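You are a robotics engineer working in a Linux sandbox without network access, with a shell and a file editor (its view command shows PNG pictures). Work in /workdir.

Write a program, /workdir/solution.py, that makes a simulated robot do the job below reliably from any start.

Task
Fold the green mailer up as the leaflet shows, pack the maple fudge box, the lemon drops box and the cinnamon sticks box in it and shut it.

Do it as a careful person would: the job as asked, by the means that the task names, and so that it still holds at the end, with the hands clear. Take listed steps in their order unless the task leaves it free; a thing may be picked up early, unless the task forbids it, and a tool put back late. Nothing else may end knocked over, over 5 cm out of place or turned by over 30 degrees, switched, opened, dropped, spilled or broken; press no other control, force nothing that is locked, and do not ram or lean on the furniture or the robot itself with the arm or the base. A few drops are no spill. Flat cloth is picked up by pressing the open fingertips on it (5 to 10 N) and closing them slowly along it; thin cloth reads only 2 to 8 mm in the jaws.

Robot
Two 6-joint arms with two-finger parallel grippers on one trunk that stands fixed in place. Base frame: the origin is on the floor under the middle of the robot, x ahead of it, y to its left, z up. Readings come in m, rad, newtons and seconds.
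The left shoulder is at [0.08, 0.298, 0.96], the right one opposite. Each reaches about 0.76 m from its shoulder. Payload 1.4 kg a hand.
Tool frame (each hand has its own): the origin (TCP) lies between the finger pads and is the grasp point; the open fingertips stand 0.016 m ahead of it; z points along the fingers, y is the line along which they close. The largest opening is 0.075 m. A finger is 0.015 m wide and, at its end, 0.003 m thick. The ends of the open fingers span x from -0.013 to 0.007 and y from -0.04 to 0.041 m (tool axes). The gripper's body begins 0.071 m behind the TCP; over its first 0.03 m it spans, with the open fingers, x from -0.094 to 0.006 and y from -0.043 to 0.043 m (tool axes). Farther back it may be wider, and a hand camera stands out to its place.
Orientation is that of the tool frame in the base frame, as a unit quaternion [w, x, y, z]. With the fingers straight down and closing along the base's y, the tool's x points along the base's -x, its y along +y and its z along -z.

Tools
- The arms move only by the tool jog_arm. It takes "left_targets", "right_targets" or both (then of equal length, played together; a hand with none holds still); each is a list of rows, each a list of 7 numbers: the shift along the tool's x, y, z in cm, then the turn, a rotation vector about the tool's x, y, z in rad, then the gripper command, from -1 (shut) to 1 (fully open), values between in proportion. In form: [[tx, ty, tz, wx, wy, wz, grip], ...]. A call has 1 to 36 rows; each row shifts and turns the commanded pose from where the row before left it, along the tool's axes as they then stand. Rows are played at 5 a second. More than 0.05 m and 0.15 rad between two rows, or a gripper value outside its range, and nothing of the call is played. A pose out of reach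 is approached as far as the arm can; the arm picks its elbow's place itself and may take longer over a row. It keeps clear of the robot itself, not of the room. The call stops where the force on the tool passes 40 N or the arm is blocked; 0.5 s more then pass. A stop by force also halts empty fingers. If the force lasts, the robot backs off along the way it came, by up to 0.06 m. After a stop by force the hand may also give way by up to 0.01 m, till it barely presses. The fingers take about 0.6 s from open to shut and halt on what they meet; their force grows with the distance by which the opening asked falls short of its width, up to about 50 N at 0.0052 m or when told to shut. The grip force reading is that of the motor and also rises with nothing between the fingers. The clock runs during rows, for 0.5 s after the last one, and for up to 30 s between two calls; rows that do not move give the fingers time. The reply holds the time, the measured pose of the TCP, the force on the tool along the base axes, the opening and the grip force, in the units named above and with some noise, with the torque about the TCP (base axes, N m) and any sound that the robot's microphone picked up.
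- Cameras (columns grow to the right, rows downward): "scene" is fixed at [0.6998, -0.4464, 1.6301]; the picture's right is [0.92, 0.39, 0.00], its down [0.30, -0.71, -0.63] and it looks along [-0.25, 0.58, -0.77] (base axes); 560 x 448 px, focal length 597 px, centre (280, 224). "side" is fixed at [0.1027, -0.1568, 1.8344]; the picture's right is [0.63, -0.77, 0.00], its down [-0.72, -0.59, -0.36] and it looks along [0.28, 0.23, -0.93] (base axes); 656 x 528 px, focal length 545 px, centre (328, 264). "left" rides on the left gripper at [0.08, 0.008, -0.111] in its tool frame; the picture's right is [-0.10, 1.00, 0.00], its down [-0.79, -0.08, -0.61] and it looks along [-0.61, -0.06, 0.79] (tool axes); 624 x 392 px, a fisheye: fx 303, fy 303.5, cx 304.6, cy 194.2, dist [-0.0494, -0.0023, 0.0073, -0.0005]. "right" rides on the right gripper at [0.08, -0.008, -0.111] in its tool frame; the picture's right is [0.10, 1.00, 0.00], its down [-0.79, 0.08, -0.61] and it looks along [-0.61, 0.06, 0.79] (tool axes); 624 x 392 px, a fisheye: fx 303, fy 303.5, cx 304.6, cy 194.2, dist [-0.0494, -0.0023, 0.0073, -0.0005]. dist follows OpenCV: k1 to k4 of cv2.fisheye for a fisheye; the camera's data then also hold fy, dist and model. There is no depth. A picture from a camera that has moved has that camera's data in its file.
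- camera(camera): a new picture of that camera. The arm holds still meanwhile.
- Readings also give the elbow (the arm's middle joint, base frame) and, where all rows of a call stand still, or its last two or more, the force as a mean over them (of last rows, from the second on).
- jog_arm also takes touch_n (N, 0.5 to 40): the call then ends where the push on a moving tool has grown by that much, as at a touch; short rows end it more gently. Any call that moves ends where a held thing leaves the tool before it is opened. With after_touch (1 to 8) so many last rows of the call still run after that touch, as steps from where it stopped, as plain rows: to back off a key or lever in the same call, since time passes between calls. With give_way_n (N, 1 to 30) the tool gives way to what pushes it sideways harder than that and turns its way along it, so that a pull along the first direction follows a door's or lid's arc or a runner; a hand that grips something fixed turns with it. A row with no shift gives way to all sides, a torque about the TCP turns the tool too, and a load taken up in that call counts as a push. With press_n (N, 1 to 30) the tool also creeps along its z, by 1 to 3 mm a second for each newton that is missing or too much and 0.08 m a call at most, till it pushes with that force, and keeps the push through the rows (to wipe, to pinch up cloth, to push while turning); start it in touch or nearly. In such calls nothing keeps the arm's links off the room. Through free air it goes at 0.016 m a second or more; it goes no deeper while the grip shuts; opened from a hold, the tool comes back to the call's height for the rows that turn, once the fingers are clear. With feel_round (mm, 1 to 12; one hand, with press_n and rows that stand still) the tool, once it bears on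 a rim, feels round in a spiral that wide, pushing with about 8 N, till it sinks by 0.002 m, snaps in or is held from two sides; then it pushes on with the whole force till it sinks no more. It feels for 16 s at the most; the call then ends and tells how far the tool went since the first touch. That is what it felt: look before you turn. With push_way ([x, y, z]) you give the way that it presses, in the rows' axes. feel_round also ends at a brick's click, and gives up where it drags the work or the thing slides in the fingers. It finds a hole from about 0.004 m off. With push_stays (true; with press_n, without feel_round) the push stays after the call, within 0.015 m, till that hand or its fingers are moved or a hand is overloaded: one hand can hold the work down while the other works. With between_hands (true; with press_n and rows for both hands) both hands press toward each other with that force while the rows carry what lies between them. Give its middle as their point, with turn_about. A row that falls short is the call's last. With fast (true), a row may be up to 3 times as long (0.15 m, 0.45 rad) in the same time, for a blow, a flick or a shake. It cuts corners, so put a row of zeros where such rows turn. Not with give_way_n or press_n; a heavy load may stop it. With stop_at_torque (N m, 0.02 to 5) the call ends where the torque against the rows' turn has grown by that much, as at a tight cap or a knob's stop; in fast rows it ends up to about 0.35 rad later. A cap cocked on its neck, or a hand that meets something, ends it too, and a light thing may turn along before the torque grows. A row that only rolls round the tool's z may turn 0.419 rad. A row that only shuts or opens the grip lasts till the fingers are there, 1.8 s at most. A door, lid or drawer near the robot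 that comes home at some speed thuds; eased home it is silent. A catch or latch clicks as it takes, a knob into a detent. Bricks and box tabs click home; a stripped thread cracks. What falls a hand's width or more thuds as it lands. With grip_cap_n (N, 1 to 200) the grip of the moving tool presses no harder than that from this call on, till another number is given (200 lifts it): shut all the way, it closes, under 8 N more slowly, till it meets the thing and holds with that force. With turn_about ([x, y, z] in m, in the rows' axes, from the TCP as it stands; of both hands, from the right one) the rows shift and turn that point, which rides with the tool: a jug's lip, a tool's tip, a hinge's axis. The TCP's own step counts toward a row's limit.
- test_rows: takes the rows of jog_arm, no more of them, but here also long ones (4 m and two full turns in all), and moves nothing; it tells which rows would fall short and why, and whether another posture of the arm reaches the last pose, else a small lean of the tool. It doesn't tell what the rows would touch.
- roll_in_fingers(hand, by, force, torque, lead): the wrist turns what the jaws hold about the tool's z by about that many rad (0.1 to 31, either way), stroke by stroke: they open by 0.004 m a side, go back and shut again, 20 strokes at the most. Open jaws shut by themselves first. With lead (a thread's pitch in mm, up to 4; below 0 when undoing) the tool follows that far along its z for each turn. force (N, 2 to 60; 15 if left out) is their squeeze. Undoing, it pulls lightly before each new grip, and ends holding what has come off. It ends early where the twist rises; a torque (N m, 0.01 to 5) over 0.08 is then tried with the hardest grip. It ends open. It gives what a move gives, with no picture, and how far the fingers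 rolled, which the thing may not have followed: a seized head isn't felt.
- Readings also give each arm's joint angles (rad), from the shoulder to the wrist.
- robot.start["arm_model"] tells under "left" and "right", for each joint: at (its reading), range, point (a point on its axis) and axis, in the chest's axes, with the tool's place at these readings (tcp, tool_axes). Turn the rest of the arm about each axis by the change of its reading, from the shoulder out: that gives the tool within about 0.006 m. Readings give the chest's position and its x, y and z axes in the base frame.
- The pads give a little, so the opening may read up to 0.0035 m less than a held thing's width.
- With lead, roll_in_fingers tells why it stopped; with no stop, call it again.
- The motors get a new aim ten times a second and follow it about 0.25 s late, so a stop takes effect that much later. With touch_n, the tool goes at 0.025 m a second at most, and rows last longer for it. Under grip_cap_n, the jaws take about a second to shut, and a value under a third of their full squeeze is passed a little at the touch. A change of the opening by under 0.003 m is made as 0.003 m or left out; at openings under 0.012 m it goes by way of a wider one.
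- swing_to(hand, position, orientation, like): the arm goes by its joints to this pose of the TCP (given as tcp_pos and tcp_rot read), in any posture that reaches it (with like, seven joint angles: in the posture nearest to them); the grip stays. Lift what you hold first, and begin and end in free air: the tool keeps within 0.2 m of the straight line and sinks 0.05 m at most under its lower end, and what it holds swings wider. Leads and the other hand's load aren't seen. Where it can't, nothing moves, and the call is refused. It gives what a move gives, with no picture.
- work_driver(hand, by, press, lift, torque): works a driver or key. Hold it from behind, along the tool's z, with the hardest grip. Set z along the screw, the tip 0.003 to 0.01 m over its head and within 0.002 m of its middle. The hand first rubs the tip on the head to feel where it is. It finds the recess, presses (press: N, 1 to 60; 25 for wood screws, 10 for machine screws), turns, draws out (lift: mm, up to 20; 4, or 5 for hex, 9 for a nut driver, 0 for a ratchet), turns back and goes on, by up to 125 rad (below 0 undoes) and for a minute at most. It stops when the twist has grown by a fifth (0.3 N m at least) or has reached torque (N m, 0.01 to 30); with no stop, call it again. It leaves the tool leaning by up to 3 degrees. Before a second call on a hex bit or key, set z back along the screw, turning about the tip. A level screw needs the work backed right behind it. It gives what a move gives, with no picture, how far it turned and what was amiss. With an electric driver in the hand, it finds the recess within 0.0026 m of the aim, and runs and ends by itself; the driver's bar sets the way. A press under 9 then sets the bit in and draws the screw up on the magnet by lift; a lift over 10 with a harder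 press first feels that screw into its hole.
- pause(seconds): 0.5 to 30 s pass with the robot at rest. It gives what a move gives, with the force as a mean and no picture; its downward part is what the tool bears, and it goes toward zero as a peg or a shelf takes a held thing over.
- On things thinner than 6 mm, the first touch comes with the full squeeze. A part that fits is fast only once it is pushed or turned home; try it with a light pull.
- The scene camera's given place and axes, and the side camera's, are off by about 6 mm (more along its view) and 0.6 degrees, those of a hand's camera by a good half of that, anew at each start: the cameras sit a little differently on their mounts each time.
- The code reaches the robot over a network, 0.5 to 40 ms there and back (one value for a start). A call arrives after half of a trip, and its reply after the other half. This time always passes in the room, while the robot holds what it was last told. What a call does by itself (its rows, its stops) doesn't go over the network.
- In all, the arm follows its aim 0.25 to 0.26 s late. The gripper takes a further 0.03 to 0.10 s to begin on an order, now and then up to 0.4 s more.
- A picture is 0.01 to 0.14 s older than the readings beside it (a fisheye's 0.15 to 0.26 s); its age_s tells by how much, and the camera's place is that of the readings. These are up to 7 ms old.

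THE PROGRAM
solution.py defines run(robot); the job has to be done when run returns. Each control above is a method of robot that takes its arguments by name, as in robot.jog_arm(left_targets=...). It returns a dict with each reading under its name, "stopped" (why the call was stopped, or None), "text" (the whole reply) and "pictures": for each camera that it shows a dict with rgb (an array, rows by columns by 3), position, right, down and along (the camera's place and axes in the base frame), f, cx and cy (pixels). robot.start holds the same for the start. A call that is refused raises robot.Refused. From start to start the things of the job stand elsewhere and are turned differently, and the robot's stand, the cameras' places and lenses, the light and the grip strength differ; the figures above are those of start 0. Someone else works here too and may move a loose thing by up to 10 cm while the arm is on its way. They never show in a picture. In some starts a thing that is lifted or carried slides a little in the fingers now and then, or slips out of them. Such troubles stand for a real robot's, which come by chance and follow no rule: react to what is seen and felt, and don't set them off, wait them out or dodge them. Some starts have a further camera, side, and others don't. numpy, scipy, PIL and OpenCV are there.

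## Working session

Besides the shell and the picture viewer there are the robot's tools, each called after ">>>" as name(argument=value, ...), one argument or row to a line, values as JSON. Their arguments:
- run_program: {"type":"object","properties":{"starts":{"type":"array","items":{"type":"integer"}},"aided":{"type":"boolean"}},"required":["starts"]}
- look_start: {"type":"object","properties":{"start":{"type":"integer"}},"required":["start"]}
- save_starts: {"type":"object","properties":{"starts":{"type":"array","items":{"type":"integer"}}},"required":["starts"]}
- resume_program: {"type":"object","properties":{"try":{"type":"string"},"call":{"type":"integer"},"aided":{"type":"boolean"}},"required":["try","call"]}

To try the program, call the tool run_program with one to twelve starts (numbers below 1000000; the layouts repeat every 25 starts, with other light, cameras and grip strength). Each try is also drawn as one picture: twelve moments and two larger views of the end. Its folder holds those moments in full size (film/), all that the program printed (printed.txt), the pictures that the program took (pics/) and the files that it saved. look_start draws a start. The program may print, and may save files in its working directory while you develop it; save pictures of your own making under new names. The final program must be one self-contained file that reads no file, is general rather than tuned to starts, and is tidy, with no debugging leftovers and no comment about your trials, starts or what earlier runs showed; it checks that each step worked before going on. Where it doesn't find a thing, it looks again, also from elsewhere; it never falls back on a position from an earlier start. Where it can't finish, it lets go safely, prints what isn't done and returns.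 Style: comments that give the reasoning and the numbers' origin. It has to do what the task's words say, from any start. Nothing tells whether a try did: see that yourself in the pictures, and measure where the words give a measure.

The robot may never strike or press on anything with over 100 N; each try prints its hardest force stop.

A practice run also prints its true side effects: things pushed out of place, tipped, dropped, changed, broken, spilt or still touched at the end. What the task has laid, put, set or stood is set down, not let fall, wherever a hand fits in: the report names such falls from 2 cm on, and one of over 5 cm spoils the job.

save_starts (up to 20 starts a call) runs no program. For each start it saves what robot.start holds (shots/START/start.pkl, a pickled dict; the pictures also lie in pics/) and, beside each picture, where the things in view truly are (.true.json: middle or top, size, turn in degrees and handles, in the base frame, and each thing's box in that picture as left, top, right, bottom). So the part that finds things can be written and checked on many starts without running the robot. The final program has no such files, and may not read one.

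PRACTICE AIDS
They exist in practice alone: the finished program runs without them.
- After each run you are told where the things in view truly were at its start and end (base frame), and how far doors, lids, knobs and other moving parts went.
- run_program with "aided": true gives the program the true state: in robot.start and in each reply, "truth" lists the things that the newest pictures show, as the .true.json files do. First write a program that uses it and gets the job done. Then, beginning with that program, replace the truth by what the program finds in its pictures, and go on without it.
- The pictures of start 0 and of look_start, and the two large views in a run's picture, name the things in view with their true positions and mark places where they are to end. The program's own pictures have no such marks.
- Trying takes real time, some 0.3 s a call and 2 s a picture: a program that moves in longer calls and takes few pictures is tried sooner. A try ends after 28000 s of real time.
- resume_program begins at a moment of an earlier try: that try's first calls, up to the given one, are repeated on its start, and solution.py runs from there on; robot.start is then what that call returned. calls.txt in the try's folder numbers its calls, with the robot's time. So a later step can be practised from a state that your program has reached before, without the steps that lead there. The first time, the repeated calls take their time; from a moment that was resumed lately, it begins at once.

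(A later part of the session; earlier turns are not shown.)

```bash
cd /workdir && cat src/e_plan.py
```

```text
# ---------------------------------------------------------------- planning
# The trunk's plate, the two arm mounts and the mast; test_rows refuses poses within
# about 0.02 m of them.
TRUNK = [((-0.1, -0.42, 0.81), (0.148, 0.42, 0.85)), ((0.01, 0.255, 0.85), (0.105, 0.345, 1.0)),
         ((0.01, -0.345, 0.85), (0.105, -0.255, 1.0)), ((-0.1, -0.05, 0.85), (0.04, 0.05, 1.8))]
ROOMY = 0.012    # more spare room than this is no better


def finger_gap(local, opening):
    """Distance from points in tool axes to the nearer finger, below zero inside it."""
    depth = TIP - local[..., 2]
    out = np.abs(local[..., 1]) - opening / 2
    thick, back = (np.interp(depth, FIN[:, 0] / 1000, FIN[:, k] / 1000) for k in (1, 2))
    return np.max([-depth, depth - 0.085, local[..., 0] - 0.006, 0.72 * (back - local[..., 0]), -out, 0.95 * (out - thick)], 0)


def hand_room(p, R, opening, mailer, touch=()):
    """Spare room (m) between tool poses and the mailer or the table; what is meant to be touched counts as roomy."""
    centres, tips = p[:, None] + HAND_BALLS[:, :3] @ np.swapaxes(R, -1, -2), finger_points(p, R, opening)
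    spare = [(centres[..., 2] - HAND_BALLS[:, 3]).min(-1) - TABLE - 0.004,
             tips[..., 2].min(-1) - TABLE + 0.014 * ('table' in touch)]
    rail = p[:, None] + RAIL_POINTS @ np.swapaxes(R, -1, -2)
    spare.append(rail[..., 2].min(-1) - TABLE - 0.002)
    if mailer is not None:
        spare += [(mailer.gap(centres, PANELS) - HAND_BALLS[:, 3]).min(-1) - 0.002, mailer.gap(rail, PANELS).min(-1)]
        rims = mailer.rims()
        rims = rims[np.all((rims > rail.min((0, 1)) - 0.02) & (rims < rail.max((0, 1)) + 0.02), 1)]
        spare.append(box_gap((rims - p[:, None]) @ R, *RAIL).min(-1, initial=1))
        for names, grace in (([n for n in PANELS if n not in touch], 0), ([n for n in PANELS if n in touch], 0.014)):
            if names:
                rims = mailer.rims(names)
                rims = rims[np.all((rims > tips.min((0, 1)) - 0.02) & (rims < tips.max((0, 1)) + 0.02), 1)]
                spare.append(mailer.gap(tips, names).min(-1) + grace)
                spare.append(finger_gap((rims - p[:, None]) @ R, opening).min(-1, initial=1) + grace)
    return np.min(spare, 0)


class Room:
    """Everything but the mailer that an arm has to keep clear of."""

    def __init__(self):
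        self.blocks = {}    # things on the table: origin, axes, low corner, high corner
        self.edges = []    # of the table: a point, and the way onto the table
        self.cleared = None    # where the flat blank lay at first: nothing else stands there

    def with_mailer(self, mailer):
        """The room with the folded-up tray and each panel of its lid as further blocks."""
        room = copy.copy(self)
        room.blocks = {**self.blocks, 'tray': (mailer.origin, mailer.axes, -TRAY * [1, 1, 0], TRAY)}
        for name in SUBTREE['lid']:
            (R, t), corners = mailer.frames[name], PANELS[name].corners
            room.blocks[name] = t, R, corners.min(0) - 0.004, corners.max(0) + 0.004
        return room

    def without(self, name):
        room = copy.copy(self)
        room.blocks = {key: block for key, block in self.blocks.items() if key != name}
        return room

    def free_spots(self, box):
        """Places on the table where a box can be put aside, the nearest to it first."""
        grid = np.array(list(itertools.product(np.arange(-0.21, 0.22, 0.03), np.arange(-0.12, 0.28, 0.03), [0])))
        spots = np.array([[x, y, yaw * DEG] for x, y, _ in to_room(self.cleared, grid) for yaw in range(-90, 90, 30)])
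        points = to_room(spots[:, None], box.points + TABLE * Z)
        spots = spots[(self.gap(points).min(1) > 0.03) & (self.inland(points).min(1) > 0.02)]
        return spots[np.argsort(np.linalg.norm(spots[:, :2] - box.place[:2], axis=1), kind='stable')]

    def gap(self, points, guard=0.0):
        gaps = [box_gap(points, low, high) - guard for low, high in TRUNK]
        gaps += [box_gap(points, low, high, origin, axes) for origin, axes, low, high in self.blocks.values()]
        return np.min(gaps, 0)

    def inland(self, points):
        """How far points lie from the table's edges."""
        return np.min([(points - point) @ way for point, way in self.edges], 0)

    def fits(self, mailer, places):
        """Spare room (m) of the mailer at each place: off everything else, its floor on the table."""
        own = mailer.placed()
        rims, floor = (to_room(places[:, None], own.rims(names)[::3]) for names in (PANELS, ['floor']))
        return np.minimum(self.gap(rims).min(-1) - 0.008, self.inland(floor).min(-1))

    def clearance(self, hand, q, opening, rest=None, mailer=None, place=np.zeros(3), guard=0.018, table=TABLE):
        """Spare room (m) of each joint vector. The mailer counts for the links only: hand_room has the hand."""
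        p, R, _, _ = forward(hand, q)
        centres, radii = arm_balls(hand, q)
        tips = hand_corners(p, R, opening)
        points, size = np.concatenate([centres, tips], -2), np.r_[radii + 0.004, np.zeros(tips.shape[-2])]
        gap = self.gap(points, guard) - size
        gap[..., len(radii) - 2:len(radii)] = 1    # the upper arm stands on its mount
        spare = [0.12 * (joint_room(q) - 0.03), (centres[..., 2] - radii).min(-1) - table - 0.004, gap.min(-1)]
        if rest is not None:
            gaps = cdist(points.reshape(-1, 3), rest[0]) - rest[1]
            spare.append((gaps.min(-1).reshape(gap.shape) - size).min(-1) - 0.018)
        if mailer is not None:
            links = slice(len(HAND_BALLS), None)
            local = (centres[:, links] - (place * [1, 1, 0])[..., None, :]) @ axes_of(place)
            spare.append((mailer.gap(local, PANELS) - radii[links]).min(-1) - 0.006)
        return np.min(spare, 0)


def arm_bulk(hand, q, opening):
    """An arm as an obstacle for the other one."""
    centres, radii = arm_balls(hand, q)
    p, R, _, _ = forward(hand, q)
    fins = np.array([[x, s * (opening * 500 + y), z] for s in (1, -1)
                     for x, y, z in ((-2, 2, 8), (-6, 4, -10), (-8, 6, -30), (-30, 6, -30), (-8, 10, -55), (-45, 10, -55), (-80, 10, -60))])
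    return np.vstack([centres, p + fins @ R.T / 1000]), np.r_[radii, [0.008, 0.012, 0.015, 0.015, 0.018, 0.018, 0.018] * 2]


def apart(a, b):
    """The gap between two sets of balls."""
    return (cdist(a[0], b[0]) - a[1][:, None] - b[1]).min()


def spread(along, most, rolls=24, step=10):
    """Tool orientations whose fingers point within so many degrees of a direction."""
    first = tool_axes(along, np.cross(along, [0.6, 0.48, 0.64]))
    out = []
    for lean in np.arange(0, most + 1, step) * DEG:
        for way in np.linspace(0, 2 * np.pi, max(1, round(2 * np.pi * np.sin(lean) / (step * DEG))), endpoint=False):
            out.append(first @ turn(lean * np.array([np.cos(way), np.sin(way), 0])))
    spins = np.array([turn(2 * np.pi * k / rolls * Z) for k in range(rolls)])
    return (np.array(out)[:, None] @ spins).reshape(-1, 3, 3)


def family(close, leans, tilts, along=-Z):
    """Orientations that close along a direction, either way round: leant about it, then tilted toward it."""
    side = unit(np.cross(close, along))
    return np.array([turn(side * tilt * DEG) @ turn(close * lean * DEG) @ tool_axes(along, way * close)
                     for way in (1, -1) for lean in leans for tilt in tilts])


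def axes_of(place):
    c, s = np.cos(place[..., 2, None]), np.sin(place[..., 2, None])
    return np.stack([c * X + s * Y, c * Y - s * X, Z + 0 * c], -1)


def to_room(place, p, R=None):
    """From the frame of something that stands at x, y and yaw to the base frame."""
    place = np.asarray(place, float)
    axes = axes_of(place)
    p = (axes @ p[..., None])[..., 0] + place * [1, 1, 0]
    return p if R is None else (p, axes @ R)


class Step:
    """One waypoint of a stroke: where a point of the tool is to be, for an orientation yet to be chosen.

    A tool point's y counts in half openings, so that it rides on a finger. With against, the
    fingers stand back from the point as far as their shape needs to just touch that panel.
    """

    def __init__(self, point, opening, mailer, touch=(), against=None, swing=np.eye(3),
                 force=0 * Z, torque=0 * Z, shut=False, back=0.0, aside=0 * Z):
        self.point, self.opening, self.mailer, self.touch, self.against = point, opening, mailer, touch, against
        self.swing, self.force, self.torque, self.shut, self.back, self.aside = swing, force, torque, shut, back, aside

    def but(self, **changes):
        return Step(**{**vars(self), **changes})

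    def pose(self, R, tip):
        R = self.swing @ R
        p = self.point - (R @ (tip * [1, self.opening / 2, 1])[..., None])[..., 0]
        if self.against is None:
            return p - self.back * R[..., 2] + self.aside, R
        panel, axes, origin = self.against
        away = unit(np.maximum(-axes[:, 2], [-1, -1, 0]) + 1e-6 * axes @ panel.way)
        walls, limits = np.vstack([panel.normals, -Z]), np.r_[panel.limits, CARD / 2]
        rate, shift = walls @ (away @ axes) + 1e-9, 0
        for side in (1, -1) if self.opening < 0.005 else (tip[..., 1, None, None],):
            points = p[..., None, :] + (FINGER_EDGES + self.opening / 2 * Y) * (X + side * Y + Z) @ np.swapaxes(R, -1, -2)
            ends = (limits - (points - origin) @ axes @ walls.T) / rate
            leave, enter = ends[..., rate > 0].min(-1), ends[..., rate < 0].max(-1, initial=-1)
            shift = np.maximum(shift, np.where(enter < leave, leave, 0).max(-1))
        return p + shift[..., None] * away - self.back * R[..., 2] + self.aside, R


class Job:
    """A stroke in the mailer's own frame, with those hand orientations that fit the mailer's shape."""

    def __init__(self, steps, options, tips, cost=0, tip_first=()):
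        tips, cost = np.broadcast_to(tips, (len(options), 3)), cost + np.zeros(len(options))
        for step in tip_first:    # here the fingertip itself should push, not the finger's side
            p, R = step.pose(options, tips)
            cost = cost + 0.5 * np.linalg.norm(p + (R @ (tips * [1, step.opening / 2, 1])[..., None])[..., 0] - step.point, axis=1)
        alive, spare = np.flatnonzero(cost < 0.012), np.full(len(options), ROOMY)
        for step in steps[::-1]:
            if len(alive):
                spare[alive] = np.minimum(spare[alive], hand_room(*step.pose(options[alive], tips[alive]), step.opening, step.mailer, step.touch))
                alive = alive[spare[alive] > 0]
        self.kept, self.offered = alive, len(options)
        self.steps, self.options, self.tips, self.cost, self.spare = steps, options[alive], tips[alive], cost[alive], spare[alive]
        self.poses = [step.pose(self.options, self.tips) for step in steps]

    def swept(self):
        """Points 0.02 m apart on the way of the card's moving edges."""
        rims = np.array([step.mailer.rims() if step.mailer else np.zeros((0, 3)) for step in self.steps])
        rims = rims[:, np.linalg.norm(rims - rims[0], axis=2).max(0) > 0.01]
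        points = np.linspace(rims[:-1], rims[1:], 4).reshape(-1, 3)
        return points[np.unique(np.round(points / 0.02), axis=0, return_index=True)[1]]

    def rank(self, room, hand, places, rest=None, care=0.0):
        """For each place of the mailer and each orientation: the spare room less the cost, or -1 where it does not fit.

        With care, the arm's room counts for more than that of the fingers, which is the same at all places."""
        shape = places.shape[:-1] + self.spare.shape
        at, k = (index.ravel() for index in np.indices((places.size // 3, len(self.spare))))
        places, spare, score = places.reshape(-1, 3)[at], np.full(len(k), ROOMY), np.full(len(k), -1.0)
        alive = np.arange(len(k))
        for thorough, (step, (p, R)) in itertools.product((False, True), list(zip(self.steps, self.poses))):
            if len(alive):
                q = inverse(hand, *to_room(places[alive], p[k[alive]], R[k[alive]]))
                left = 0.12 * (joint_room(q) - 0.03)
                if thorough:
                    left = room.clearance(hand, q, step.opening, rest, step.mailer, places[alive], 0.02)
                if thorough and step.force.any():    # a push is asked for as a pose beyond the true one, and the trunk's guard goes by that
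                    aim = np.clip(q + step.force[2] * jacobian(hand, q)[:, 2] / STIFFNESS, Q_LOW + 0.2, Q_HIGH - 0.2)
                    left = np.minimum(left, Room().clearance(hand, aim, step.opening, guard=0.02, table=0))
                if step.force.any():    # fingers press only where the table is
                    for side in (-0.5, 0.5):
                        tip = step.point + side * step.opening * R[k[alive], :, 1] * (self.tips[k[alive], 1:2] == 0)
                        left = np.minimum(left, room.inland(to_room(places[alive], tip)) - 0.008)
                spare[alive] = np.minimum(spare[alive], left)
                alive = alive[spare[alive] > 0]
        _, first, same = np.unique(at[alive], return_index=True, return_inverse=True)
        alive = alive[room.gap(to_room(places[alive[first], None], self.swept)).min(-1, initial=1)[same] > 0.004]
        score[alive] = np.minimum(spare[alive], self.spare[k[alive]]) - self.cost[k[alive]] - care * (ROOMY - spare[alive])
        return score.reshape(shape)


def offered_ranks(job, room, hand, places):
    """A job's ranks in the order of the orientations that it was offered."""
    score = np.full(places.shape[:-1] + (job.offered,), -1.0)
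    score[..., job.kept] = job.rank(room, hand, places)
    return score


class Stroke:
    """A job, with the hand and the orientation chosen for it."""

    def __init__(self, job, hand, k, score, place):
        self.job, self.hand, self.score, self.place = job, hand, score, place
        self.steps, self.R, self.tip = job.steps, job.options[k], job.tips[k]
        self.shift = np.zeros(3)    # corrects for where the arm was found to be

    def pose(self, step):
        return to_room(self.place, *step.pose(self.R, self.tip))

    def joints(self, step):
        return inverse(self.hand, *self.pose(step))

    def bulk(self):
        """What the other arm has to keep clear of meanwhile."""
        card = to_room(self.place, self.job.swept)
        parts = [arm_bulk(self.hand, self.joints(step), step.opening) for step in self.steps] + [(card, np.full(len(card), -0.012))]
        return np.vstack([centres for centres, _ in parts]), np.concatenate([radii for _, radii in parts])


def best_strokes(room, jobs, hand, place, rest=None, count=1):
    found = []
    for job in jobs:
        score = job.rank(room, hand, place, rest)
        found += [Stroke(job, hand, k, score[k], place) for k in np.argsort(-score)[:count] if score[k] > -1]
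    return sorted(found, key=lambda stroke: -stroke.score)[:count]


def best_pair(room, jobs, holds, place, hands=HANDS, tries=4):
    """The best stroke for a working hand and, if holds are given, for the hand that holds the mailer meanwhile."""
    best = (-1, None, None)
    for hand in hands:
        for work in best_strokes(room, jobs, hand, place, None, tries if holds else 1):
            if work.score <= best[0]:
                break
            for hold in best_strokes(room, holds, other(hand), place, work.bulk()) if holds else [None]:
                score = min(work.score, hold.score if hold else 1)
                if score > best[0]:
                    best = score, work, hold
    return best


PARK = {'left': np.array([0.9, -0.25, 1.65, 1.3, 0, 0]), 'right': np.array([-0.9, -0.25, 1.65, 1.3, 0, 0])}


def route(room, hand, start, goal, opening, mailer, rest, load=None):
    """A way between two postures through free air, as joint vectors; by other postures where the straight one is blocked."""
    def leg(a, b, step=0.05):
        n = max(1, int(np.ceil(np.abs((b - a) * [1.2, 1.2, 1, 0.8, 0.8, 0.6]).max() / step)))
        return a + (b - a) * np.arange(1, n + 1)[:, None] / n

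    def spare(q):
        p, R, _, _ = forward(hand, q)
        gaps = [room.clearance(hand, q, opening, rest, mailer), hand_room(p, R, opening, mailer)]
        if load is not None:
            points = p[:, None] + load @ np.swapaxes(R, -1, -2)
            gaps += [gap.min(-1) - 0.005 for gap in (room.gap(points), mailer.gap(points, PANELS), points[..., 2] - TABLE)]
        return np.min(gaps, 0)
    ends = spare(np.array([start, goal]))

    def clear(a, b):
        q = leg(a, b, 0.03)
        # near its two ends a way may be as tight as they are
        need = np.minimum(0.018, np.min([e - 0.003 + 0.04 * np.abs(q - x).max(1) for e, x in zip(ends, (start, goal))], 0))
        return np.all(spare(q[::5]) > need[::5]) and np.all(spare(q) > need)
    if clear(start, goal):
        return leg(start, goal, 0.075)
    rng = np.random.default_rng(0)
    trees = [{(): start}, {(): goal}]
    for k in range(1500):
        grow, meet = trees[k % 2], trees[1 - k % 2]
        base = start + (goal - start) * rng.uniform(-0.1, 1.1)
        lift = np.array([0, -1, -0.1, 0.5, 0, 0]) * rng.uniform(0, 0.9)
        q = np.clip(base + lift + rng.normal(0, min(0.5, 0.12 + k / 500), 6), Q_LOW + 0.2, Q_HIGH - 0.2)
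        key = min(grow, key=lambda n: np.abs(grow[n] - q).sum())
        q = grow[key] + (q - grow[key]) * min(1, rng.uniform(0.3, 1.5) / np.abs(q - grow[key]).max())
        if not clear(grow[key], q):
            continue
        key += (k,)
        grow[key] = q
        near = min(meet, key=lambda n: np.abs(meet[n] - q).sum())
        if clear(q, meet[near]):
            way = [grow[key[:i]] for i in range(len(key) + 1)] + [meet[near[:i]] for i in range(len(near), -1, -1)]
            way, short = way[::-1] if k % 2 else way, [start]
            while len(way) > 1:
                way = way[next(i for i in range(len(way) - 1, 0, -1) if i == 1 or clear(way[0], way[i])):]
                short.append(way[0])
            return np.vstack([leg(a, b, 0.075) for a, b in zip(short, short[1:])])
    raise Failed(f'no free way for the {hand} arm')
```

```bash
cd /workdir && cat src/g_act.py src/m_hands.py
```

```text
# ------------------------------------------------------------------ acting
class Worker(Body):
    """Moves the arms through the room and plays planned strokes."""

    def __init__(self, robot):
        super().__init__(robot)
        self.room, self.eyes = Room(), Tracker(self.arms)
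        self.cameras = list(robot.start['pictures'])
        self.holder = None    # the stroke by which a hand holds the mailer

    @property
    def mailer(self):
        return self.eyes.mailer

    def bulk(self, hand):
        return arm_bulk(hand, self.arms[hand].joints(), self.arms[hand].width)

    def free_hands(self):
        return [other(self.holder.hand)] if self.holder else HANDS

    def travel(self, hand, q, opening=None):
        arm = self.arms[hand]
        opening = arm.opening if opening is None else opening
        if arm.lost:
            self.recover(hand)
        way = route(self.room, hand, inverse(hand, *arm.wanted), q, max(opening, arm.width), self.mailer, self.bulk(other(hand)), arm.carried)
        arm.trim = np.zeros(6)
        if not self.play({hand: [(*forward(hand, x)[:2], opening, NO_FORCE) for x in way]}):
            raise Failed(f'the {hand} arm was stopped on its way')
        if np.linalg.norm(arm.pose()[0] - arm.wanted[0]) > 0.04:
            self.recover(hand)
            raise Failed(f'the {hand} arm has not arrived')

    def park(self, hand):
        if np.abs(self.arms[hand].q_read - PARK[hand]).max() > 0.2:
            self.travel(hand, PARK[hand])

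    def begin(self, stroke):
        """Brings the hand to the first step of a stroke; the other arm makes way if it has to."""
        hand, first = stroke.hand, stroke.steps[0]
        if not self.holder and apart(stroke.bulk(), self.bulk(other(hand))) < 0.06:
            self.park(other(hand))
        self.travel(hand, stroke.joints(first), 0.0 if first.shut else first.opening)

    def path(self, stroke, steps, pace, least=1, evenly=False):
        arm, path, axes = self.arms[stroke.hand], [], turn(stroke.place[2] * Z)
        for step in steps:
            p, R = stroke.pose(step)
            force = axes @ step.force
            wrench = np.r_[force, np.cross(to_room(stroke.place, step.point) - p, force) + axes @ step.torque]
            path += arm.line(p + stroke.shift, R, 0.0 if step.shut else step.opening, wrench, pace, least, path[-1] if path else None, evenly)
        return path

    def follow(self, stroke, steps, pace=0.008, least=1, **options):
        return self.play({stroke.hand: self.path(stroke, steps, pace, least)}, **options)

    def miss(self, stroke, step):
        """How far the stroke's tool point is from where a step has it, in the base frame."""
        tip = stroke.tip * [1, step.opening / 2, 1]
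        (p0, R0), (p1, R1) = self.arms[stroke.hand].pose(), stroke.pose(step)
        return p1 + R1 @ tip - p0 - R0 @ tip

    def settle(self, stroke, step, within=0.002):
        """Brings the tool point home in free air, against the joints' friction."""
        for _ in range(5):
            self.follow(stroke, [step, step])    # the wrist takes a moment longer to come to rest
            if np.linalg.norm(self.miss(stroke, step) + stroke.shift) < within:
                break
            self.arms[stroke.hand].correct(0.6)

    def track(self, stroke, steps, pace=0.006, rows=2, most=1.0, **options):
        """Follows steps in short calls, making up after each for what the load held the arm back."""
        path = self.path(stroke, steps, pace, 1, True)
        for k in range(0, len(path), rows):
            # card that gives way between the jaws counts as a lost load, which is no reason to give up
            if not self.play({stroke.hand: path[k:k + rows]}, **options) and 'held thing' not in str(self.stopped):
                return False
            self.arms[stroke.hand].correct(0.6, most)
        return True

    def advance(self, stroke, arc, most=1.0, lag=1.0, **options):
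        """Follows a stroke's own steps under load. A hand that is stopped, or held back too far, backs out the way it came."""
        for step in arc:
            went = self.track(stroke, [step], 0.008, most=most, **options)
            self.note('arc', stroke, step)
            if not went or np.linalg.norm(self.miss(stroke, step) + stroke.shift) > lag:
                passed = stroke.steps[:stroke.steps.index(step)]
                nearest = np.argmin([np.linalg.norm(self.miss(stroke, s)) for s in passed])
                self.arms[stroke.hand].trim = np.zeros(6)
                self.follow(stroke, [s.but(force=0 * Z) for s in passed[max(nearest, 1)::-1]], least=2)
                raise Failed('the hand was held up')

    def views(self, cameras):
        if set(cameras) & set(HANDS):
            self.wait(0.5)    # a hand camera's picture is up to 0.26 s old
        self.eyes.follow_arms()
        return [View(name, self.picture(name), self.arms, self.eyes.state) for name in cameras if name in self.cameras]

    def view_from(self, hands, target, distances, aim=0.3, slant=0.0):
        """Brings a hand's camera to look at a point, so many rad beyond its own fingertips. Gives that hand, if any has room."""
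        options = np.tile(spread(-Z, 50, 12, 12), (len(distances), 1, 1))
        sight = turn([0, aim, 0]) @ unit(-LENS * [1, 0, 1])
        tips = LENS * [1, 0, 1] + np.repeat(distances, len(options) // len(distances))[:, None] * sight
        step, strokes = Step(target, FULL_OPEN, self.mailer), []
        for hand in hands:
            effort = 0.0005 * np.abs(inverse(hand, *step.pose(options, tips)) - self.arms[hand].q_read).sum(1)
            job = Job([step], options, tips, effort + slant * (1 + (options @ sight)[:, 2]))
            strokes += best_strokes(self.room, [job], hand, np.zeros(3), self.bulk(other(hand)) if self.holder else None)
        if strokes:
            stroke = max(strokes, key=lambda s: s.score)
            self.begin(stroke)
            return stroke.hand

    def note(self, *a):    #D
        pass    #D


# --------------------------------------------------------------- handiwork
class Hands(Watcher):
    """How each kind of stroke is played."""

    def grab(self, stroke, force=None):
        """Takes hold of the mailer: by a wall, or by pressing flat card on the table."""
        *before, down = stroke.steps
        self.take(stroke)
        if down.shut:
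            self.settle(stroke, before[0].but(point=0.75 * before[0].point + 0.25 * down.point), 0.003)
            self.follow(stroke, before[1:], 0.015)
            self.settle(stroke, before[1])
            self.follow(stroke, [down.but(force=0 * Z)], least=6, grip_cap_n=30)
            most = min(6, most_press(stroke.hand, stroke.joints(down)))
        else:
            self.follow(stroke, [down.but(force=0 * Z, point=down.point + 0.012 * Z)])
            self.settle(stroke, down.but(force=0 * Z, point=down.point + 0.012 * Z), 0.003)
            self.follow(stroke, [down.but(force=0 * Z, point=down.point - 0.002 * Z)])
            q = stroke.joints(down)
            most = min(24, 1.4 * most_press(stroke.hand, q), 2.6 / wrist_lever(stroke.hand, q))    # over 2.6 N m, the wrist counts as blocked
            self.eyes.flatten(down.point)
        self.holder = stroke
        for share in (1, 0.7):
            stroke.shift = -self.miss(stroke, down)
            if self.follow(stroke, [down.but(force=-share * (most if force is None else force) * Z)], least=4):
                break
        self.note('hold', stroke, down)
        if self.arms[stroke.hand].width > WALL + 0.004 if down.shut else abs(self.miss(stroke, down)[2]) > 0.01:
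            self.release()
            raise Failed('the hand has not got hold of the mailer')

    def release(self):
        if self.holder:
            stroke, self.holder = self.holder, None
            *before, down = stroke.steps
            if down.shut:
                self.leave_wall(stroke, down)
            else:
                self.follow(stroke, [down.but(force=0 * Z), *before], least=2)
                self.eyes.unflatten()

    def leave_wall(self, stroke, at):
        arm = self.arms[stroke.hand]
        arm.trim, stroke.shift = np.zeros(6), -self.miss(stroke, at)
        self.follow(stroke, [at.but(force=0 * Z, against=None)], least=2)
        p, R = arm.wanted
        self.move(stroke.hand, p, R, 0.032, least=4)
        self.move(stroke.hand, p + (TABLE + 0.125 - p[2]) * Z, step=0.02)

    def slide(self, stroke, places):
        """Moves the mailer over the table, by a wall or under two pressing fingertips."""
        down, path = stroke.steps[-1], []
        self.grab(stroke, 0 if down.shut else 10)
        step = down.but(force=0 * Z, point=down.point + 0.002 * Z) if down.shut else down.but(force=-10 * Z)
        for stroke.place in places:
            path += self.path(stroke, [step], 1)[-1:]
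        self.play({stroke.hand: path + path[-1:]})
        for _ in range(4):    # friction holds the soft arm back
            if np.linalg.norm(self.miss(stroke, step)[:2]) < 0.006:
                break
            stroke.shift = stroke.shift + 0.8 * self.miss(stroke, step) * [1, 1, 0]
            self.follow(stroke, [step], least=2)
        self.note('slid', stroke, step)
        stroke.shift = -self.miss(stroke, down)
        self.eyes.moved_to(stroke.place + stroke.shift * [1, 1, 0])
        self.release()

    def pinch_edge(self, stroke):
        """Sets one fingertip on the crease and shuts the other on the panel's edge."""
        wide = self.rolled(stroke, 0, FULL_OPEN, 0)
        hover = wide.but(point=wide.point + 0.008 * Z)
        self.take(stroke)
        self.settle(stroke, hover)
        self.aim(stroke)
        self.settle(stroke, hover)
        for _ in range(4):    # friction leads the tip astray on its way down, but alike each time
            self.follow(stroke, [hover, wide.but(point=wide.point - 0.003 * Z)], 0.003)
            self.note('touch', stroke, wide)
            astray = self.miss(stroke, wide) * [1, 1, 0]
            if np.linalg.norm(astray) < 0.002:
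                break
            stroke.shift = stroke.shift + 0.7 * astray
        stroke.shift = -self.miss(stroke, wide)
        # a torque sets the outer tip on the table for certain, which tells what level is; a smaller one keeps it there
        self.follow(stroke, [self.rolled(stroke, 0, FULL_OPEN, PINCH_PRESS, -0.9)] * 2, least=2)
        hinge, axes = unit(turn_of(stroke.steps[2].swing)), axes_of(stroke.place)
        felt = turn_of(axes.T @ self.arms[stroke.hand].pose()[1] @ stroke.R.T) @ hinge
        print('felt', round(felt / DEG, 1))    #D
        stroke.R = turn(np.clip(felt, -0.07, 0.07) * hinge) @ stroke.R
        stroke.shift = -self.miss(stroke, wide)
        pressed = self.rolled(stroke, 0, FULL_OPEN, PINCH_PRESS, -0.3)
        self.follow(stroke, [pressed], least=2)
        self.follow(stroke, [pressed.but(shut=True)], least=7, grip_cap_n=9)

    def rolled(self, stroke, angle, opening, force, torque=0.0, shut=False):
        """The pinch step with the hand rolled about the crease."""
        hinge = unit(turn_of(stroke.steps[2].swing))
        return stroke.steps[1].but(opening=opening, swing=turn(angle * DEG * hinge), force=-force * Z, torque=torque * hinge, shut=shut)

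    def roll(self, stroke, press, squeeze, least):
        """Rolls the pinched panel up, slowly at first, and holds it there while its crease sets."""
        arm = self.arms[stroke.hand]
        self.note('shut', stroke, self.rolled(stroke, 0, arm.width, 0))
        stroke.shift = -self.miss(stroke, self.rolled(stroke, 0, arm.width, 0))
        arc = [self.rolled(stroke, a, arm.width, np.interp(a, [8, 28], [press, 10]), 0.1, True)
               for a in np.r_[np.arange(2, 16, 2), np.linspace(16, PINCH_ROLL, 10)]]
        for part, cap in ((arc[:4], 9), (arc[4:8], squeeze), (arc[8:], squeeze), (arc[-1:] * 20, squeeze)):
            self.follow(stroke, part, grip_cap_n=cap)
            self.note('rolled', stroke, part[-1])
            if arm.width < least:
                stroke.shift = -self.miss(stroke, part[-1])
                opened = part[-1].but(force=0 * Z, torque=0 * Z, shut=False, opening=0.04)
                self.follow(stroke, [opened, opened.but(point=opened.point + 0.04 * Z)], 0.015, 3, grip_cap_n=200)
                raise Failed('the edge has slipped out of the pinch')

    def pinch(self, stroke, squeeze=9):
        self.pinch_edge(stroke)
        self.roll(stroke, PINCH_PRESS, squeeze, 0.045)
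        self.follow(stroke, [self.rolled(stroke, PINCH_ROLL, FULL_OPEN, 0)], least=3, grip_cap_n=200)
        self.follow(stroke, stroke.steps[-1:])

    def pinch_ear(self, stroke):
        self.pinch(stroke, 18)    # the ear has to lift its wall, and the back one the whole lid

    def raise_front(self, stroke):
        """Pinches and rolls until the wall stands so steep that the shutting jaws slide it up and take it by its faces; then folds it over."""
        arm, (*_, over, away) = self.arms[stroke.hand], stroke.steps
        self.pinch_edge(stroke)
        for _ in range(4):
            self.roll(stroke, 14, 9, CARD / 2)
            width = arm.width
            slope = np.arccos(min(1, width / 0.069)) / DEG    # of the panel in the jaws
            back, wide = kept(slope + PINCH_ROLL) - slope, min(FULL_OPEN, width + 0.008)
            self.follow(stroke, [self.rolled(stroke, a, width, 10, shut=True) for a in np.linspace(PINCH_ROLL, back, 6)])
            self.follow(stroke, [self.rolled(stroke, back, wide, 10), self.rolled(stroke, 0, wide, 10, 0.1)], least=3)
            goal = arm.width
            while 0 < goal and arm.width < goal + 0.004:
                goal = max(0.0, arm.width - 0.012)
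                self.follow(stroke, [self.rolled(stroke, 0, o, 12, 0.1) for o in (arm.width / 2 + goal / 2, goal, goal)])
            if arm.width < CARD / 2:
                break
            if arm.width < 0.008:
                upright, *arc = (self.rolled(stroke, a, CARD, 8, shut=True).but(point=over.point) for a in np.linspace(0, OVER_ROLL, 5))
                self.note('faces', stroke, upright)
                stroke.shift = -self.miss(stroke, upright)
                self.follow(stroke, arc, least=2)
                self.wait(4)
                self.note('over', stroke, over)
                self.follow(stroke, [*arc[-2::-1], upright])
                break
        self.follow(stroke, [away.but(back=0, opening=max(away.opening, min(FULL_OPEN, arm.width + 0.01)))], least=4, grip_cap_n=200)
        self.follow(stroke, [away.but(opening=arm.opening)], 0.02)

    def bear(self, stroke, arc, most):
        """Follows an arc under load and holds its end for as long as a crease takes to set."""
        arm = self.arms[stroke.hand]
        free = arm.trim
        self.advance(stroke, arc, most)
        for k in range(8):
            self.track(stroke, arc[-1:], most=most)
            self.wait(0.5)
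            if k >= 3 and np.linalg.norm(self.miss(stroke, arc[-1])) < 0.004:
                break
        self.note(f'peak{k}', stroke, arc[-1])
        self.wait(2)
        arm.trim = free

    def push(self, stroke, most=1.5):
        _, start, *arc, ease, rest, end, away = stroke.steps
        self.take(stroke)
        self.settle(stroke, start, 0.003)
        self.bear(stroke, arc, most)
        self.follow(stroke, [ease, rest, end])
        self.follow(stroke, [away], 0.02)

    def swing(self, stroke, most=1.0):
        _, start, grip, *arc, ease, rest, opened, away = stroke.steps
        self.take(stroke)
        self.settle(stroke, start, 0.003)
        self.follow(stroke, [grip], least=5, grip_cap_n=200)
        self.note('grip', stroke, grip)
        self.bear(stroke, arc, most)
        self.follow(stroke, [ease, rest])
        self.follow(stroke, [opened, away], least=4)

    def push_over(self, stroke):
        self.push(stroke, 2.5)    # near flat, a wall takes about 0.9 N m

    def swing_over(self, stroke):
        self.swing(stroke, 2.5)

    def nudge(self, stroke):
        _, start, *arc, end, away = stroke.steps
        self.take(stroke)
        self.settle(stroke, start, 0.003)
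        self.advance(stroke, arc)
        self.note('nudged', stroke, arc[-1])
        self.follow(stroke, [end, away], 0.012)

    def roll_strip(self, stroke):
        """Rolls a side strip up over the ears and presses it home."""
        _, down, start, *arc, _ = stroke.steps
        arm = self.arms[stroke.hand]
        self.take(stroke)
        self.follow(stroke, [start])
        if down.force.any():    # the gap under the strip is narrow, so the height is taken from the table itself
            self.follow(stroke, [down], least=4)
            stroke.shift = (finger_points(*arm.pose(), arm.width)[:, 2].min() - TABLE) * Z
            print('table', stroke.shift[2].round(4))    #D
        self.settle(stroke, start)
        held = self.arms[self.holder.hand].pose()[0]
        for part, seconds in ((arc[:3], 0.5), (arc[3:7], 3), (arc[7:10], 0.5), (arc[10:], 0.5)):
            stroke.shift[:2] = (self.arms[self.holder.hand].pose()[0] - held)[:2]    # the holding arm gives way, and the mailer with it
            self.advance(stroke, part, grip_cap_n=40)
            self.wait(seconds)
        shut, tries = arc[-1].but(shut=True), 3
        for _ in range(8):    # the inner wall's edge may catch on the floor; each squeeze gets it further
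            self.follow(stroke, [shut], least=6, grip_cap_n=40)
            self.note('shut', stroke, shut)
            tries -= arm.width < WALL + 0.002
            if arm.width < WALL - 0.004 or arm.width < WALL + 0.002 and (self.latch(stroke, shut) or not tries):
                break
            arm.trim = np.zeros(6)
            self.follow(stroke, [arc[-3].but(point=arc[-3].point - 0.008 * Z)], least=5)
            self.track(stroke, arc[-2:], 0.008, grip_cap_n=40)
        self.leave_wall(stroke, shut)

    def latch(self, stroke, shut):
        """Sliding down the wall in a light grip, the inner finger drags the two tabs into their slots; each clicks."""
        goal = self.clicks + 2
        self.follow(stroke, [shut.but(shut=False, opening=WALL + 0.006)], least=3)
        self.follow(stroke, [shut], least=7, grip_cap_n=14)
        for depth in np.arange(0.006, 0.028, 0.003):
            if self.clicks >= goal or not self.track(stroke, [shut.but(point=shut.point - depth * Z, force=-4 * Z)], most=2):
                break
        self.note(f'down{depth*1000:.0f} clicks {self.clicks-goal+2} g {self.reply[stroke.hand+"_grip_force"]}', stroke, shut)
        return self.clicks >= goal

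    def shut(self, stroke):
        _, start, *arc, away = stroke.steps
        arm = self.arms[stroke.hand]
        self.take(stroke)
        self.settle(stroke, start, 0.003)
        free = arm.trim
        self.advance(stroke, arc, lag=0.02)
        self.wait(4)
        self.note('pressed', stroke, arc[-1])
        arm.trim = free
        self.follow(stroke, [away])

    def lift_box(self, stroke, box):
        above, low = stroke.steps
        arm = self.arms[stroke.hand]
        self.begin(stroke)
        self.aim_at(box, stroke)
        self.settle(stroke, low.but(point=low.point + 0.02 * Z))
        self.follow(stroke, [low.but(point=low.point - (GRIP_HEIGHT + 0.003) * Z, force=-2 * Z)], 0.004)
        self.note('touch', stroke, low)
        stroke.shift = (finger_points(*arm.pose(), arm.width)[:, 2].min() - box.bottom) * Z
        self.settle(stroke, low)
        self.follow(stroke, [low.but(shut=True)], least=6, grip_cap_n=20)
        self.note('shut', stroke, low)
        held = abs(arm.width - box.width) < 0.006
        self.follow(stroke, [low.but(shut=held)] * (1 if held else 3) + [above.but(shut=held)], 0.012)
        self.holds(arm, box)
        arm.carried = box.points @ stroke.R + stroke.tip
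        del self.room.blocks[box.name]

    def holds(self, arm, box):
        if abs(arm.width - box.width) > 0.006:
            raise Failed('it is not in the jaws')

    def unload(self, stroke, box):
        """After trouble, a box that is still in the jaws goes back to where this stroke took it."""
        arm = self.arms[stroke.hand]
        if arm.carried is not None and abs(arm.width - box.width) < 0.006:
            stroke.shift = np.zeros(3)
            self.set_box(stroke, box)
        elif arm.carried is not None:
            p, R = arm.pose()
            box.place, arm.carried = np.r_[p[:2], box.place[2]], None

    def set_box(self, stroke, box):
        arm, free = self.arms[stroke.hand], stroke.steps
        *above, low = stroke.steps = [step.but(shut=True) for step in free]
        self.begin(stroke)
        if low.mailer:
            self.aim(stroke)
        self.settle(stroke, above[0])
        self.holds(arm, box)
        self.track(stroke, [*above[1:], low.but(point=low.point + 0.006 * Z)], 0.01, 3)
        self.follow(stroke, [low.but(point=low.point - 0.004 * Z, force=-2 * Z)], 0.004, 3)
        self.note('down', stroke, low)
        stroke.shift, arm.trim, arm.carried = -self.miss(stroke, low), np.zeros(6), None
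        self.follow(stroke, [low], least=2)
        self.follow(stroke, [free[-1]], least=4)
        self.follow(stroke, free[-2::-1], 0.012)
        self.put(box, np.r_[to_room(stroke.place, low.point)[:2], stroke.place[2]])

    def lower_load(self, hand):
        """Sets a box that is still in the jaws down on whatever lies under it."""
        arm = self.arms[hand]
        if arm.carried is not None:
            p, R = arm.pose()
            self.move(hand, p + (TABLE - (p + arm.carried @ R.T)[:, 2].min()) * Z, R, step=0.005, touch_n=6)
            self.move(hand, opening=FULL_OPEN, least=4)
            self.move(hand, p + 0.02 * Z, R, step=0.01)
            arm.carried = None
```

```bash
cd /workdir && cat src/n_job.py src/k_folds.py
```

```text
# ------------------------------------------------------------------ the job
class Packer(Hands):
    def relocate(self, search, things):
        """Slides the mailer to the first place that a search offers and to which there is a way."""
        for _ in range(4):
            self.release()
            plans = (plan_slide(self.room, self.mailer, place) for place in search(self.room, self.mailer, things))
            legs = next((legs for legs in plans if legs is not None), None)
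            if legs is None:
                break
            print('relocate', [(s.hand, *way[-1][:2].round(3).tolist(), round(way[-1][2] / DEG)) for s, way in legs])    #D
            try:
                for stroke, way in legs:
                    self.slide(stroke, way)
                    self.inspect(stroke.hand, {})
                return True
            except Failed as trouble:
                print(f'While moving the mailer: {trouble}.')
                self.release()
                self.inspect(stroke.hand, {})
        return False

    def make_room_for(self, folds):
        """One place for all these folds if there is any, else one for the first few."""
        if not any(self.relocate(folding_places, folds[:n]) for n in sorted({len(folds), (len(folds) + 1) // 2, 1})[::-1]):
            raise NoPlace(f'there is no place at which the {folds[0].name} can be folded')

    def ready(self, fold):
        """Gives a stroke for a fold, if there is one here; the other hand then holds the mailer, if that is needed."""
        place, shape = self.mailer.place, self.mailer.placed()
        if self.holder and fold.holds and other(self.holder.hand) in fold.hands:
            rest = self.bulk(self.holder.hand)
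            for stroke in best_strokes(self.room, fold.jobs(shape), other(self.holder.hand), place, rest, 3):
                if apart(stroke.bulk(), rest) > 0.012:
                    return stroke
        self.release()
        shape = self.mailer.placed()
        _, stroke, hold = best_pair(self.room, fold.jobs(shape), fold.holds and fold.holds(shape), place, fold.hands)
        if hold:
            self.park(stroke.hand)
            self.grab(hold)
        return stroke

    def make(self, fold, later):
        for _ in range(6):
            if fold.done(self.mailer):
                return
            stroke, result = None, {}
            try:
                stroke = self.ready(fold)
                if not stroke:
                    self.make_room_for([fold, *later])
                    continue
                print(f'--- {fold.name} {fold.act} {stroke.hand} {stroke.score * 1000:.0f}')    #D
                result = fold.result
                getattr(self, fold.act)(stroke)
            except NoPlace:
                raise
            except Failed as trouble:
                print(f'While folding the {fold.name}: {trouble}.')
                result = {} if isinstance(trouble, Moved) else result
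            self.inspect(stroke.hand if stroke else self.free_hands()[0], result)
            if fold.locks and fold.done(self.mailer):
                self.eyes.expect(fold.result, 1)
        if not fold.done(self.mailer):
            raise Failed(f'the {fold.name} does not stay folded')

    def fold_all(self, folds):
        self.make_room_for(folds)
        for k, fold in enumerate(folds):
            self.make(fold, folds[k + 1:])
        self.release()

    def pack(self, box, level):
        for _ in range(7):
            plan = Transfer(self.mailer, box, level).plan(self.room, self.mailer)
            if not plan:
                if not self.relocate(packing_places, self.boxes):
                    break
                continue
            fetch, put, _ = plan
            print(f'--- {box.name} {plan[0].hand} {plan[0].score * 1000:.0f}', plan[2])    #D
            try:
                self.lift_box(fetch, box)
                self.set_box(put, box)
            except Failed as trouble:
                print(f'While packing the {box.name} box: {trouble}.')
                self.unload(fetch, box)
                self.inspect(fetch.hand, {})
            self.locate(box)
            if box.packed:
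                return
        raise Failed(f'the {box.name} box is not in the mailer')

    def pack_all(self):
        self.relocate(packing_places, self.boxes)
        for level, box in enumerate(self.boxes):
            self.pack(box, level)

    def shut_lid(self):
        self.fold_all(LID)
        for hand in HANDS:
            self.park(hand)
        self.wait(3)    # a lid that is not held by its tuck comes up again
        self.inspect(HANDS[0], {'lid': self.mailer.angle('lid')})
        self.make(LID[-1], [])

    def hands_off(self):
        """Lets go of everything and takes both hands away."""
        for act in (self.release, *(functools.partial(step, hand) for step in (self.lower_load, self.park) for hand in HANDS)):
            try:
                act()
            except Failed as trouble:
                print(f'While taking the hands away: {trouble}.')


def run(robot):
    packer = Packer(robot)
    steps = [('finding the things', packer.survey), ('calibrating the hands', packer.calibrate),
             ('raising the front wall', lambda: packer.fold_all(FRONT)), ('folding the walls', lambda: packer.fold_all(WALLS)),
             ('folding the right side', lambda: packer.fold_all(RIGHT_SIDE)), ('packing the boxes', packer.pack_all), ('shutting the lid', packer.shut_lid)]
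    try:
        while steps:
            steps[0][1]()
            del steps[0]
        print('The mailer is folded, packed and shut.')
    except Failed as trouble:
        print(f'Stopped, since {trouble}. Not done: {", ".join(name for name, _ in steps)}.')
    packer.hands_off()


# --------------------------------------------------- the folds, in their order
class Fold:
    """The work on one crease: its strokes, how they are played, the angles that they leave and the least that will do."""

    def __init__(self, name, least, act, jobs, result, holds=None, hands=HANDS, locks=False):
        self.name, self.least, self.act, self.jobs = name, least, act, jobs
        self.result, self.holds, self.hands, self.locks = result, holds, hands, locks

    def done(self, mailer):
        return mailer.angle(self.name) >= self.least


def strip_holds(m):
    return hold_jobs(m, -1) + hold_jobs(m, 1)


def strip_pinch(side):
    strip = [f'{part} {side}' for part in ('inner', 'top', 'outer')]
    return Fold(strip[0], 12, 'pinch', lambda m: pinch_jobs(m, strip[0], [(SIDES[side] * 171.5, 0)], (*strip, 'table')), {strip[0]: 22})


def both_ears(wall, angle):
    return {f'{wall} ear {side}': angle for side in SIDES}


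def ear_folds(side, holds, hand):
    return [Fold(name, 78, 'push', lambda m, name=name: ear_jobs(m, name, 152), {name: 87}, holds, [hand])
            for name in (f'back ear {side}', f'front ear {side}')]


def strip_fold(side, holds, hand):
    result = {f'outer {side}': 90, f'top {side}': 79, f'inner {side}': 101, f'front ear {side}': 90, f'back ear {side}': 90, 'front': 89, 'back': 89}
    return Fold(f'outer {side}', 85, 'roll_strip', lambda m: strip_jobs(m, side), result, holds, [hand], locks=True)


def wing_fold(side, hand):
    """Under 92 degrees, a wing comes down on top of the side wall."""
    return Fold('wing ' + side, 92, 'push', lambda m: wing_jobs(m, side, 158), {'wing ' + side: 98}, handle_jobs, [hand])


BESIDE_FRONT = ('front ear L', 'front ear R', 'outer L', 'outer R', 'floor', 'front', 'table')
BESIDE_BACK = ('back ear L', 'back ear R', 'wing L', 'wing R', 'outer L', 'outer R', 'back', 'table')
# A wall is first raised by an ear: there, both fingertips find an edge.
FRONT = [Fold('front', 12, 'pinch_ear', lambda m: pinch_jobs(m, 'front', [(-108, -55), (108, -55)], BESIDE_FRONT), {'front': 20}),
         Fold('front', 55, 'raise_front', lambda m: pinch_jobs(m, 'front', [(x, -57.5) for x in (-70, -30, 30, 70)], BESIDE_FRONT, True), {'front': 73})]
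# The strips' ends are pinched up first, while nothing stands in the hand's way. Where a wall
# is folded nearly flat, its ears meet the side strips and are bent back.
WALLS = [strip_pinch('L'), strip_pinch('R'),
         Fold('back', 12, 'pinch_ear', lambda m: pinch_jobs(m, 'back', [(-108, 55), (108, 55)], BESIDE_BACK), {'back': 19}),
         Fold('back', 50, 'swing', lambda m: back_jobs(m, 128), {'back': 66, 'lid': 0}, strip_holds),
         Fold('back', 84, 'swing_over', lambda m: lid_jobs(m, 154), {'back': 91, 'lid': -31, **both_ears('back', -39)}, strip_holds, ['left']),
         Fold('front', 84, 'push_over', lambda m: front_jobs(m, 155), {'front': 93, **both_ears('front', -37)}, strip_holds, ['left']),
         *ear_folds('L', strip_holds, 'left'),
         *(Fold(wall, 86, 'nudge', lambda m, wall=wall: nudge_jobs(m, wall), {wall: 91}, strip_holds, ['left']) for wall in ('back', 'front')),
         strip_fold('L', strip_holds, 'left')]
RIGHT_SIDE = [*ear_folds('R', side_wall_jobs, 'right'), strip_fold('R', side_wall_jobs, 'right')]
# The tuck flap is only half folded: its spring is what holds the lid shut.
LID = [Fold('tuck', 55, 'swing', lambda m: tuck_jobs(m, 118), {'tuck': 69, 'lid': -38}, handle_jobs),
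       wing_fold('L', 'left'), wing_fold('R', 'right'),
       Fold('lid', 85, 'shut', shut_jobs, {'lid': 91, 'tuck': 90, 'wing L': 95, 'wing R': 95})]


# ---------------------------------------------------------- where to work
def places_near(room, mailer, step, angle):
    """Free places for the mailer, and what it costs to go there. Little else stands on the table."""
    step, yaws = (step, np.arange(-88, 89, angle) * DEG) if mailer.angle('front') >= 50 else (step / 3, [0])
    shifts = np.arange(-0.24, 0.241, step)
    moves = np.array(list(itertools.product(shifts, shifts, yaws)))
    places = mailer.place + moves
    reach = np.min([np.linalg.norm(places[:, :2] - base[:2], axis=1) for base in BASE.values()], 0)
    places = places[(reach < 0.5) & (places[:, 0] > 0.2) & (np.linalg.norm(places[:, :2] - room.cleared[:2], axis=1) < 0.26)]
    places = np.vstack([mailer.place, places[room.fits(mailer, places) > min(0, room.fits(mailer, mailer.place[None])[0])]])
    moves = np.abs(places - mailer.place)
    return places, 0.01 * np.linalg.norm(moves * [1, 1, 0.15], axis=1) + 0.002 * moves.any(1)


def top_rank(room, jobs, hand, places):
    return np.max([job.rank(room, hand, places, care=0.6).max(1, initial=-1) for job in jobs], 0)


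def folding_places(room, mailer, folds):
    """Places at which all these folds can be made, the roomiest first."""
    places, cost = places_near(room, mailer, 0.02, 8)
    shape, tasks = mailer.placed(), []
    for fold in folds:
        tasks.append((fold.jobs(shape), fold.holds and fold.holds(shape), fold.hands))
        shape = shape.bent(fold.result)
    for jobs, _, hands in sorted(tasks, key=lambda task: sum(job.spare.size * len(job.steps) for job in task[0])):
        score = np.max([top_rank(room, jobs, hand, places) for hand in hands], 0)
        places, cost = (a[score > -1] for a in (places, cost + score.max(initial=0) - score))
    for place in places[np.argsort(cost)][:40]:
        if all(best_pair(room, jobs, holds, place, hands)[1] for jobs, holds, hands in tasks if holds):
            yield place


def packing_places(room, mailer, boxes):
    """Places at which the boxes still outside can be packed, with as few as can be put down on the way."""
    places, cost = places_near(room, mailer, 0.04, 22)
    transfers = [Transfer(mailer, box, level) for level, box in enumerate(boxes) if not box.packed]
    found = []
    for place, price in zip(places[np.argsort(cost)], np.sort(cost)):
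        if len(found) > 5 and price > min(total for total, _ in found):
            break
        for transfer in transfers[::-1]:
            price += transfer.price(room, mailer.placed(place))
            if price > 1:
                break
        else:
            found.append((price, place))
    for _, place in sorted(found, key=lambda pair: pair[0]):
        if all(transfer.plan(room, mailer.placed(place)) for transfer in transfers):
            yield place


def free_ways(room, mailer, goal):
    """Short and roomy ways for the mailer: straight, or a shift, the turn and another shift."""
    start = mailer.place
    spots = np.vstack([start[:2], goal[:2], (start + goal)[:2] / 2 + np.mgrid[-5:6, -5:6].reshape(2, -1).T * 0.02])
    need, found = min(-0.008, room.fits(mailer, start[None])[0] - 0.002), []    # on the way, the card may use up its margin
    for corners in [[start, goal]] + [[start, np.r_[spot, start[2]], np.r_[spot, goal[2]], goal] for spot in spots]:
        way = np.vstack([start] + [np.linspace(a, b, 1 + int(np.ceil(np.abs((b - a) / [0.012, 0.012, 0.06]).max())))[1:] for a, b in zip(corners, corners[1:])])
        if room.fits(mailer, way[::4]).min() > need and (spare := room.fits(mailer, way)).min() > need:
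            found.append((len(way) + 500 * np.maximum(0.01 - spare, 0).sum(), way))
    return [way for _, way in sorted(found, key=lambda pair: pair[0])[:4]]


def plan_slide(room, mailer, goal):
    """Grips that take the mailer to a place, one after the other, each with the places that it passes."""
    if np.all(goal == mailer.place):
        return []
    jobs = [job for job in handle_jobs(mailer.placed()) if len(job.kept)]
    for way in free_ways(room, mailer, goal):
        ranks, legs, at = [(job, hand, job.rank(room, hand, way)) for job in jobs for hand in HANDS], [], 0
        while ranks and at < len(way) - 1:
            count, score, k, job, hand = max(((np.sum(worst > -1), worst[worst > -1].min(initial=1), k, job, hand) for job, hand, rank in ranks
                                              for k, worst in enumerate(np.minimum.accumulate(rank[at:]).T)), key=lambda found: found[:2])
            if count < 2:
                break
            legs.append((Stroke(job, hand, k, score, way[at]), way[at + 1:at + count]))
            at += count - 1
        if at == len(way) - 1:
            return legs
    return None
```

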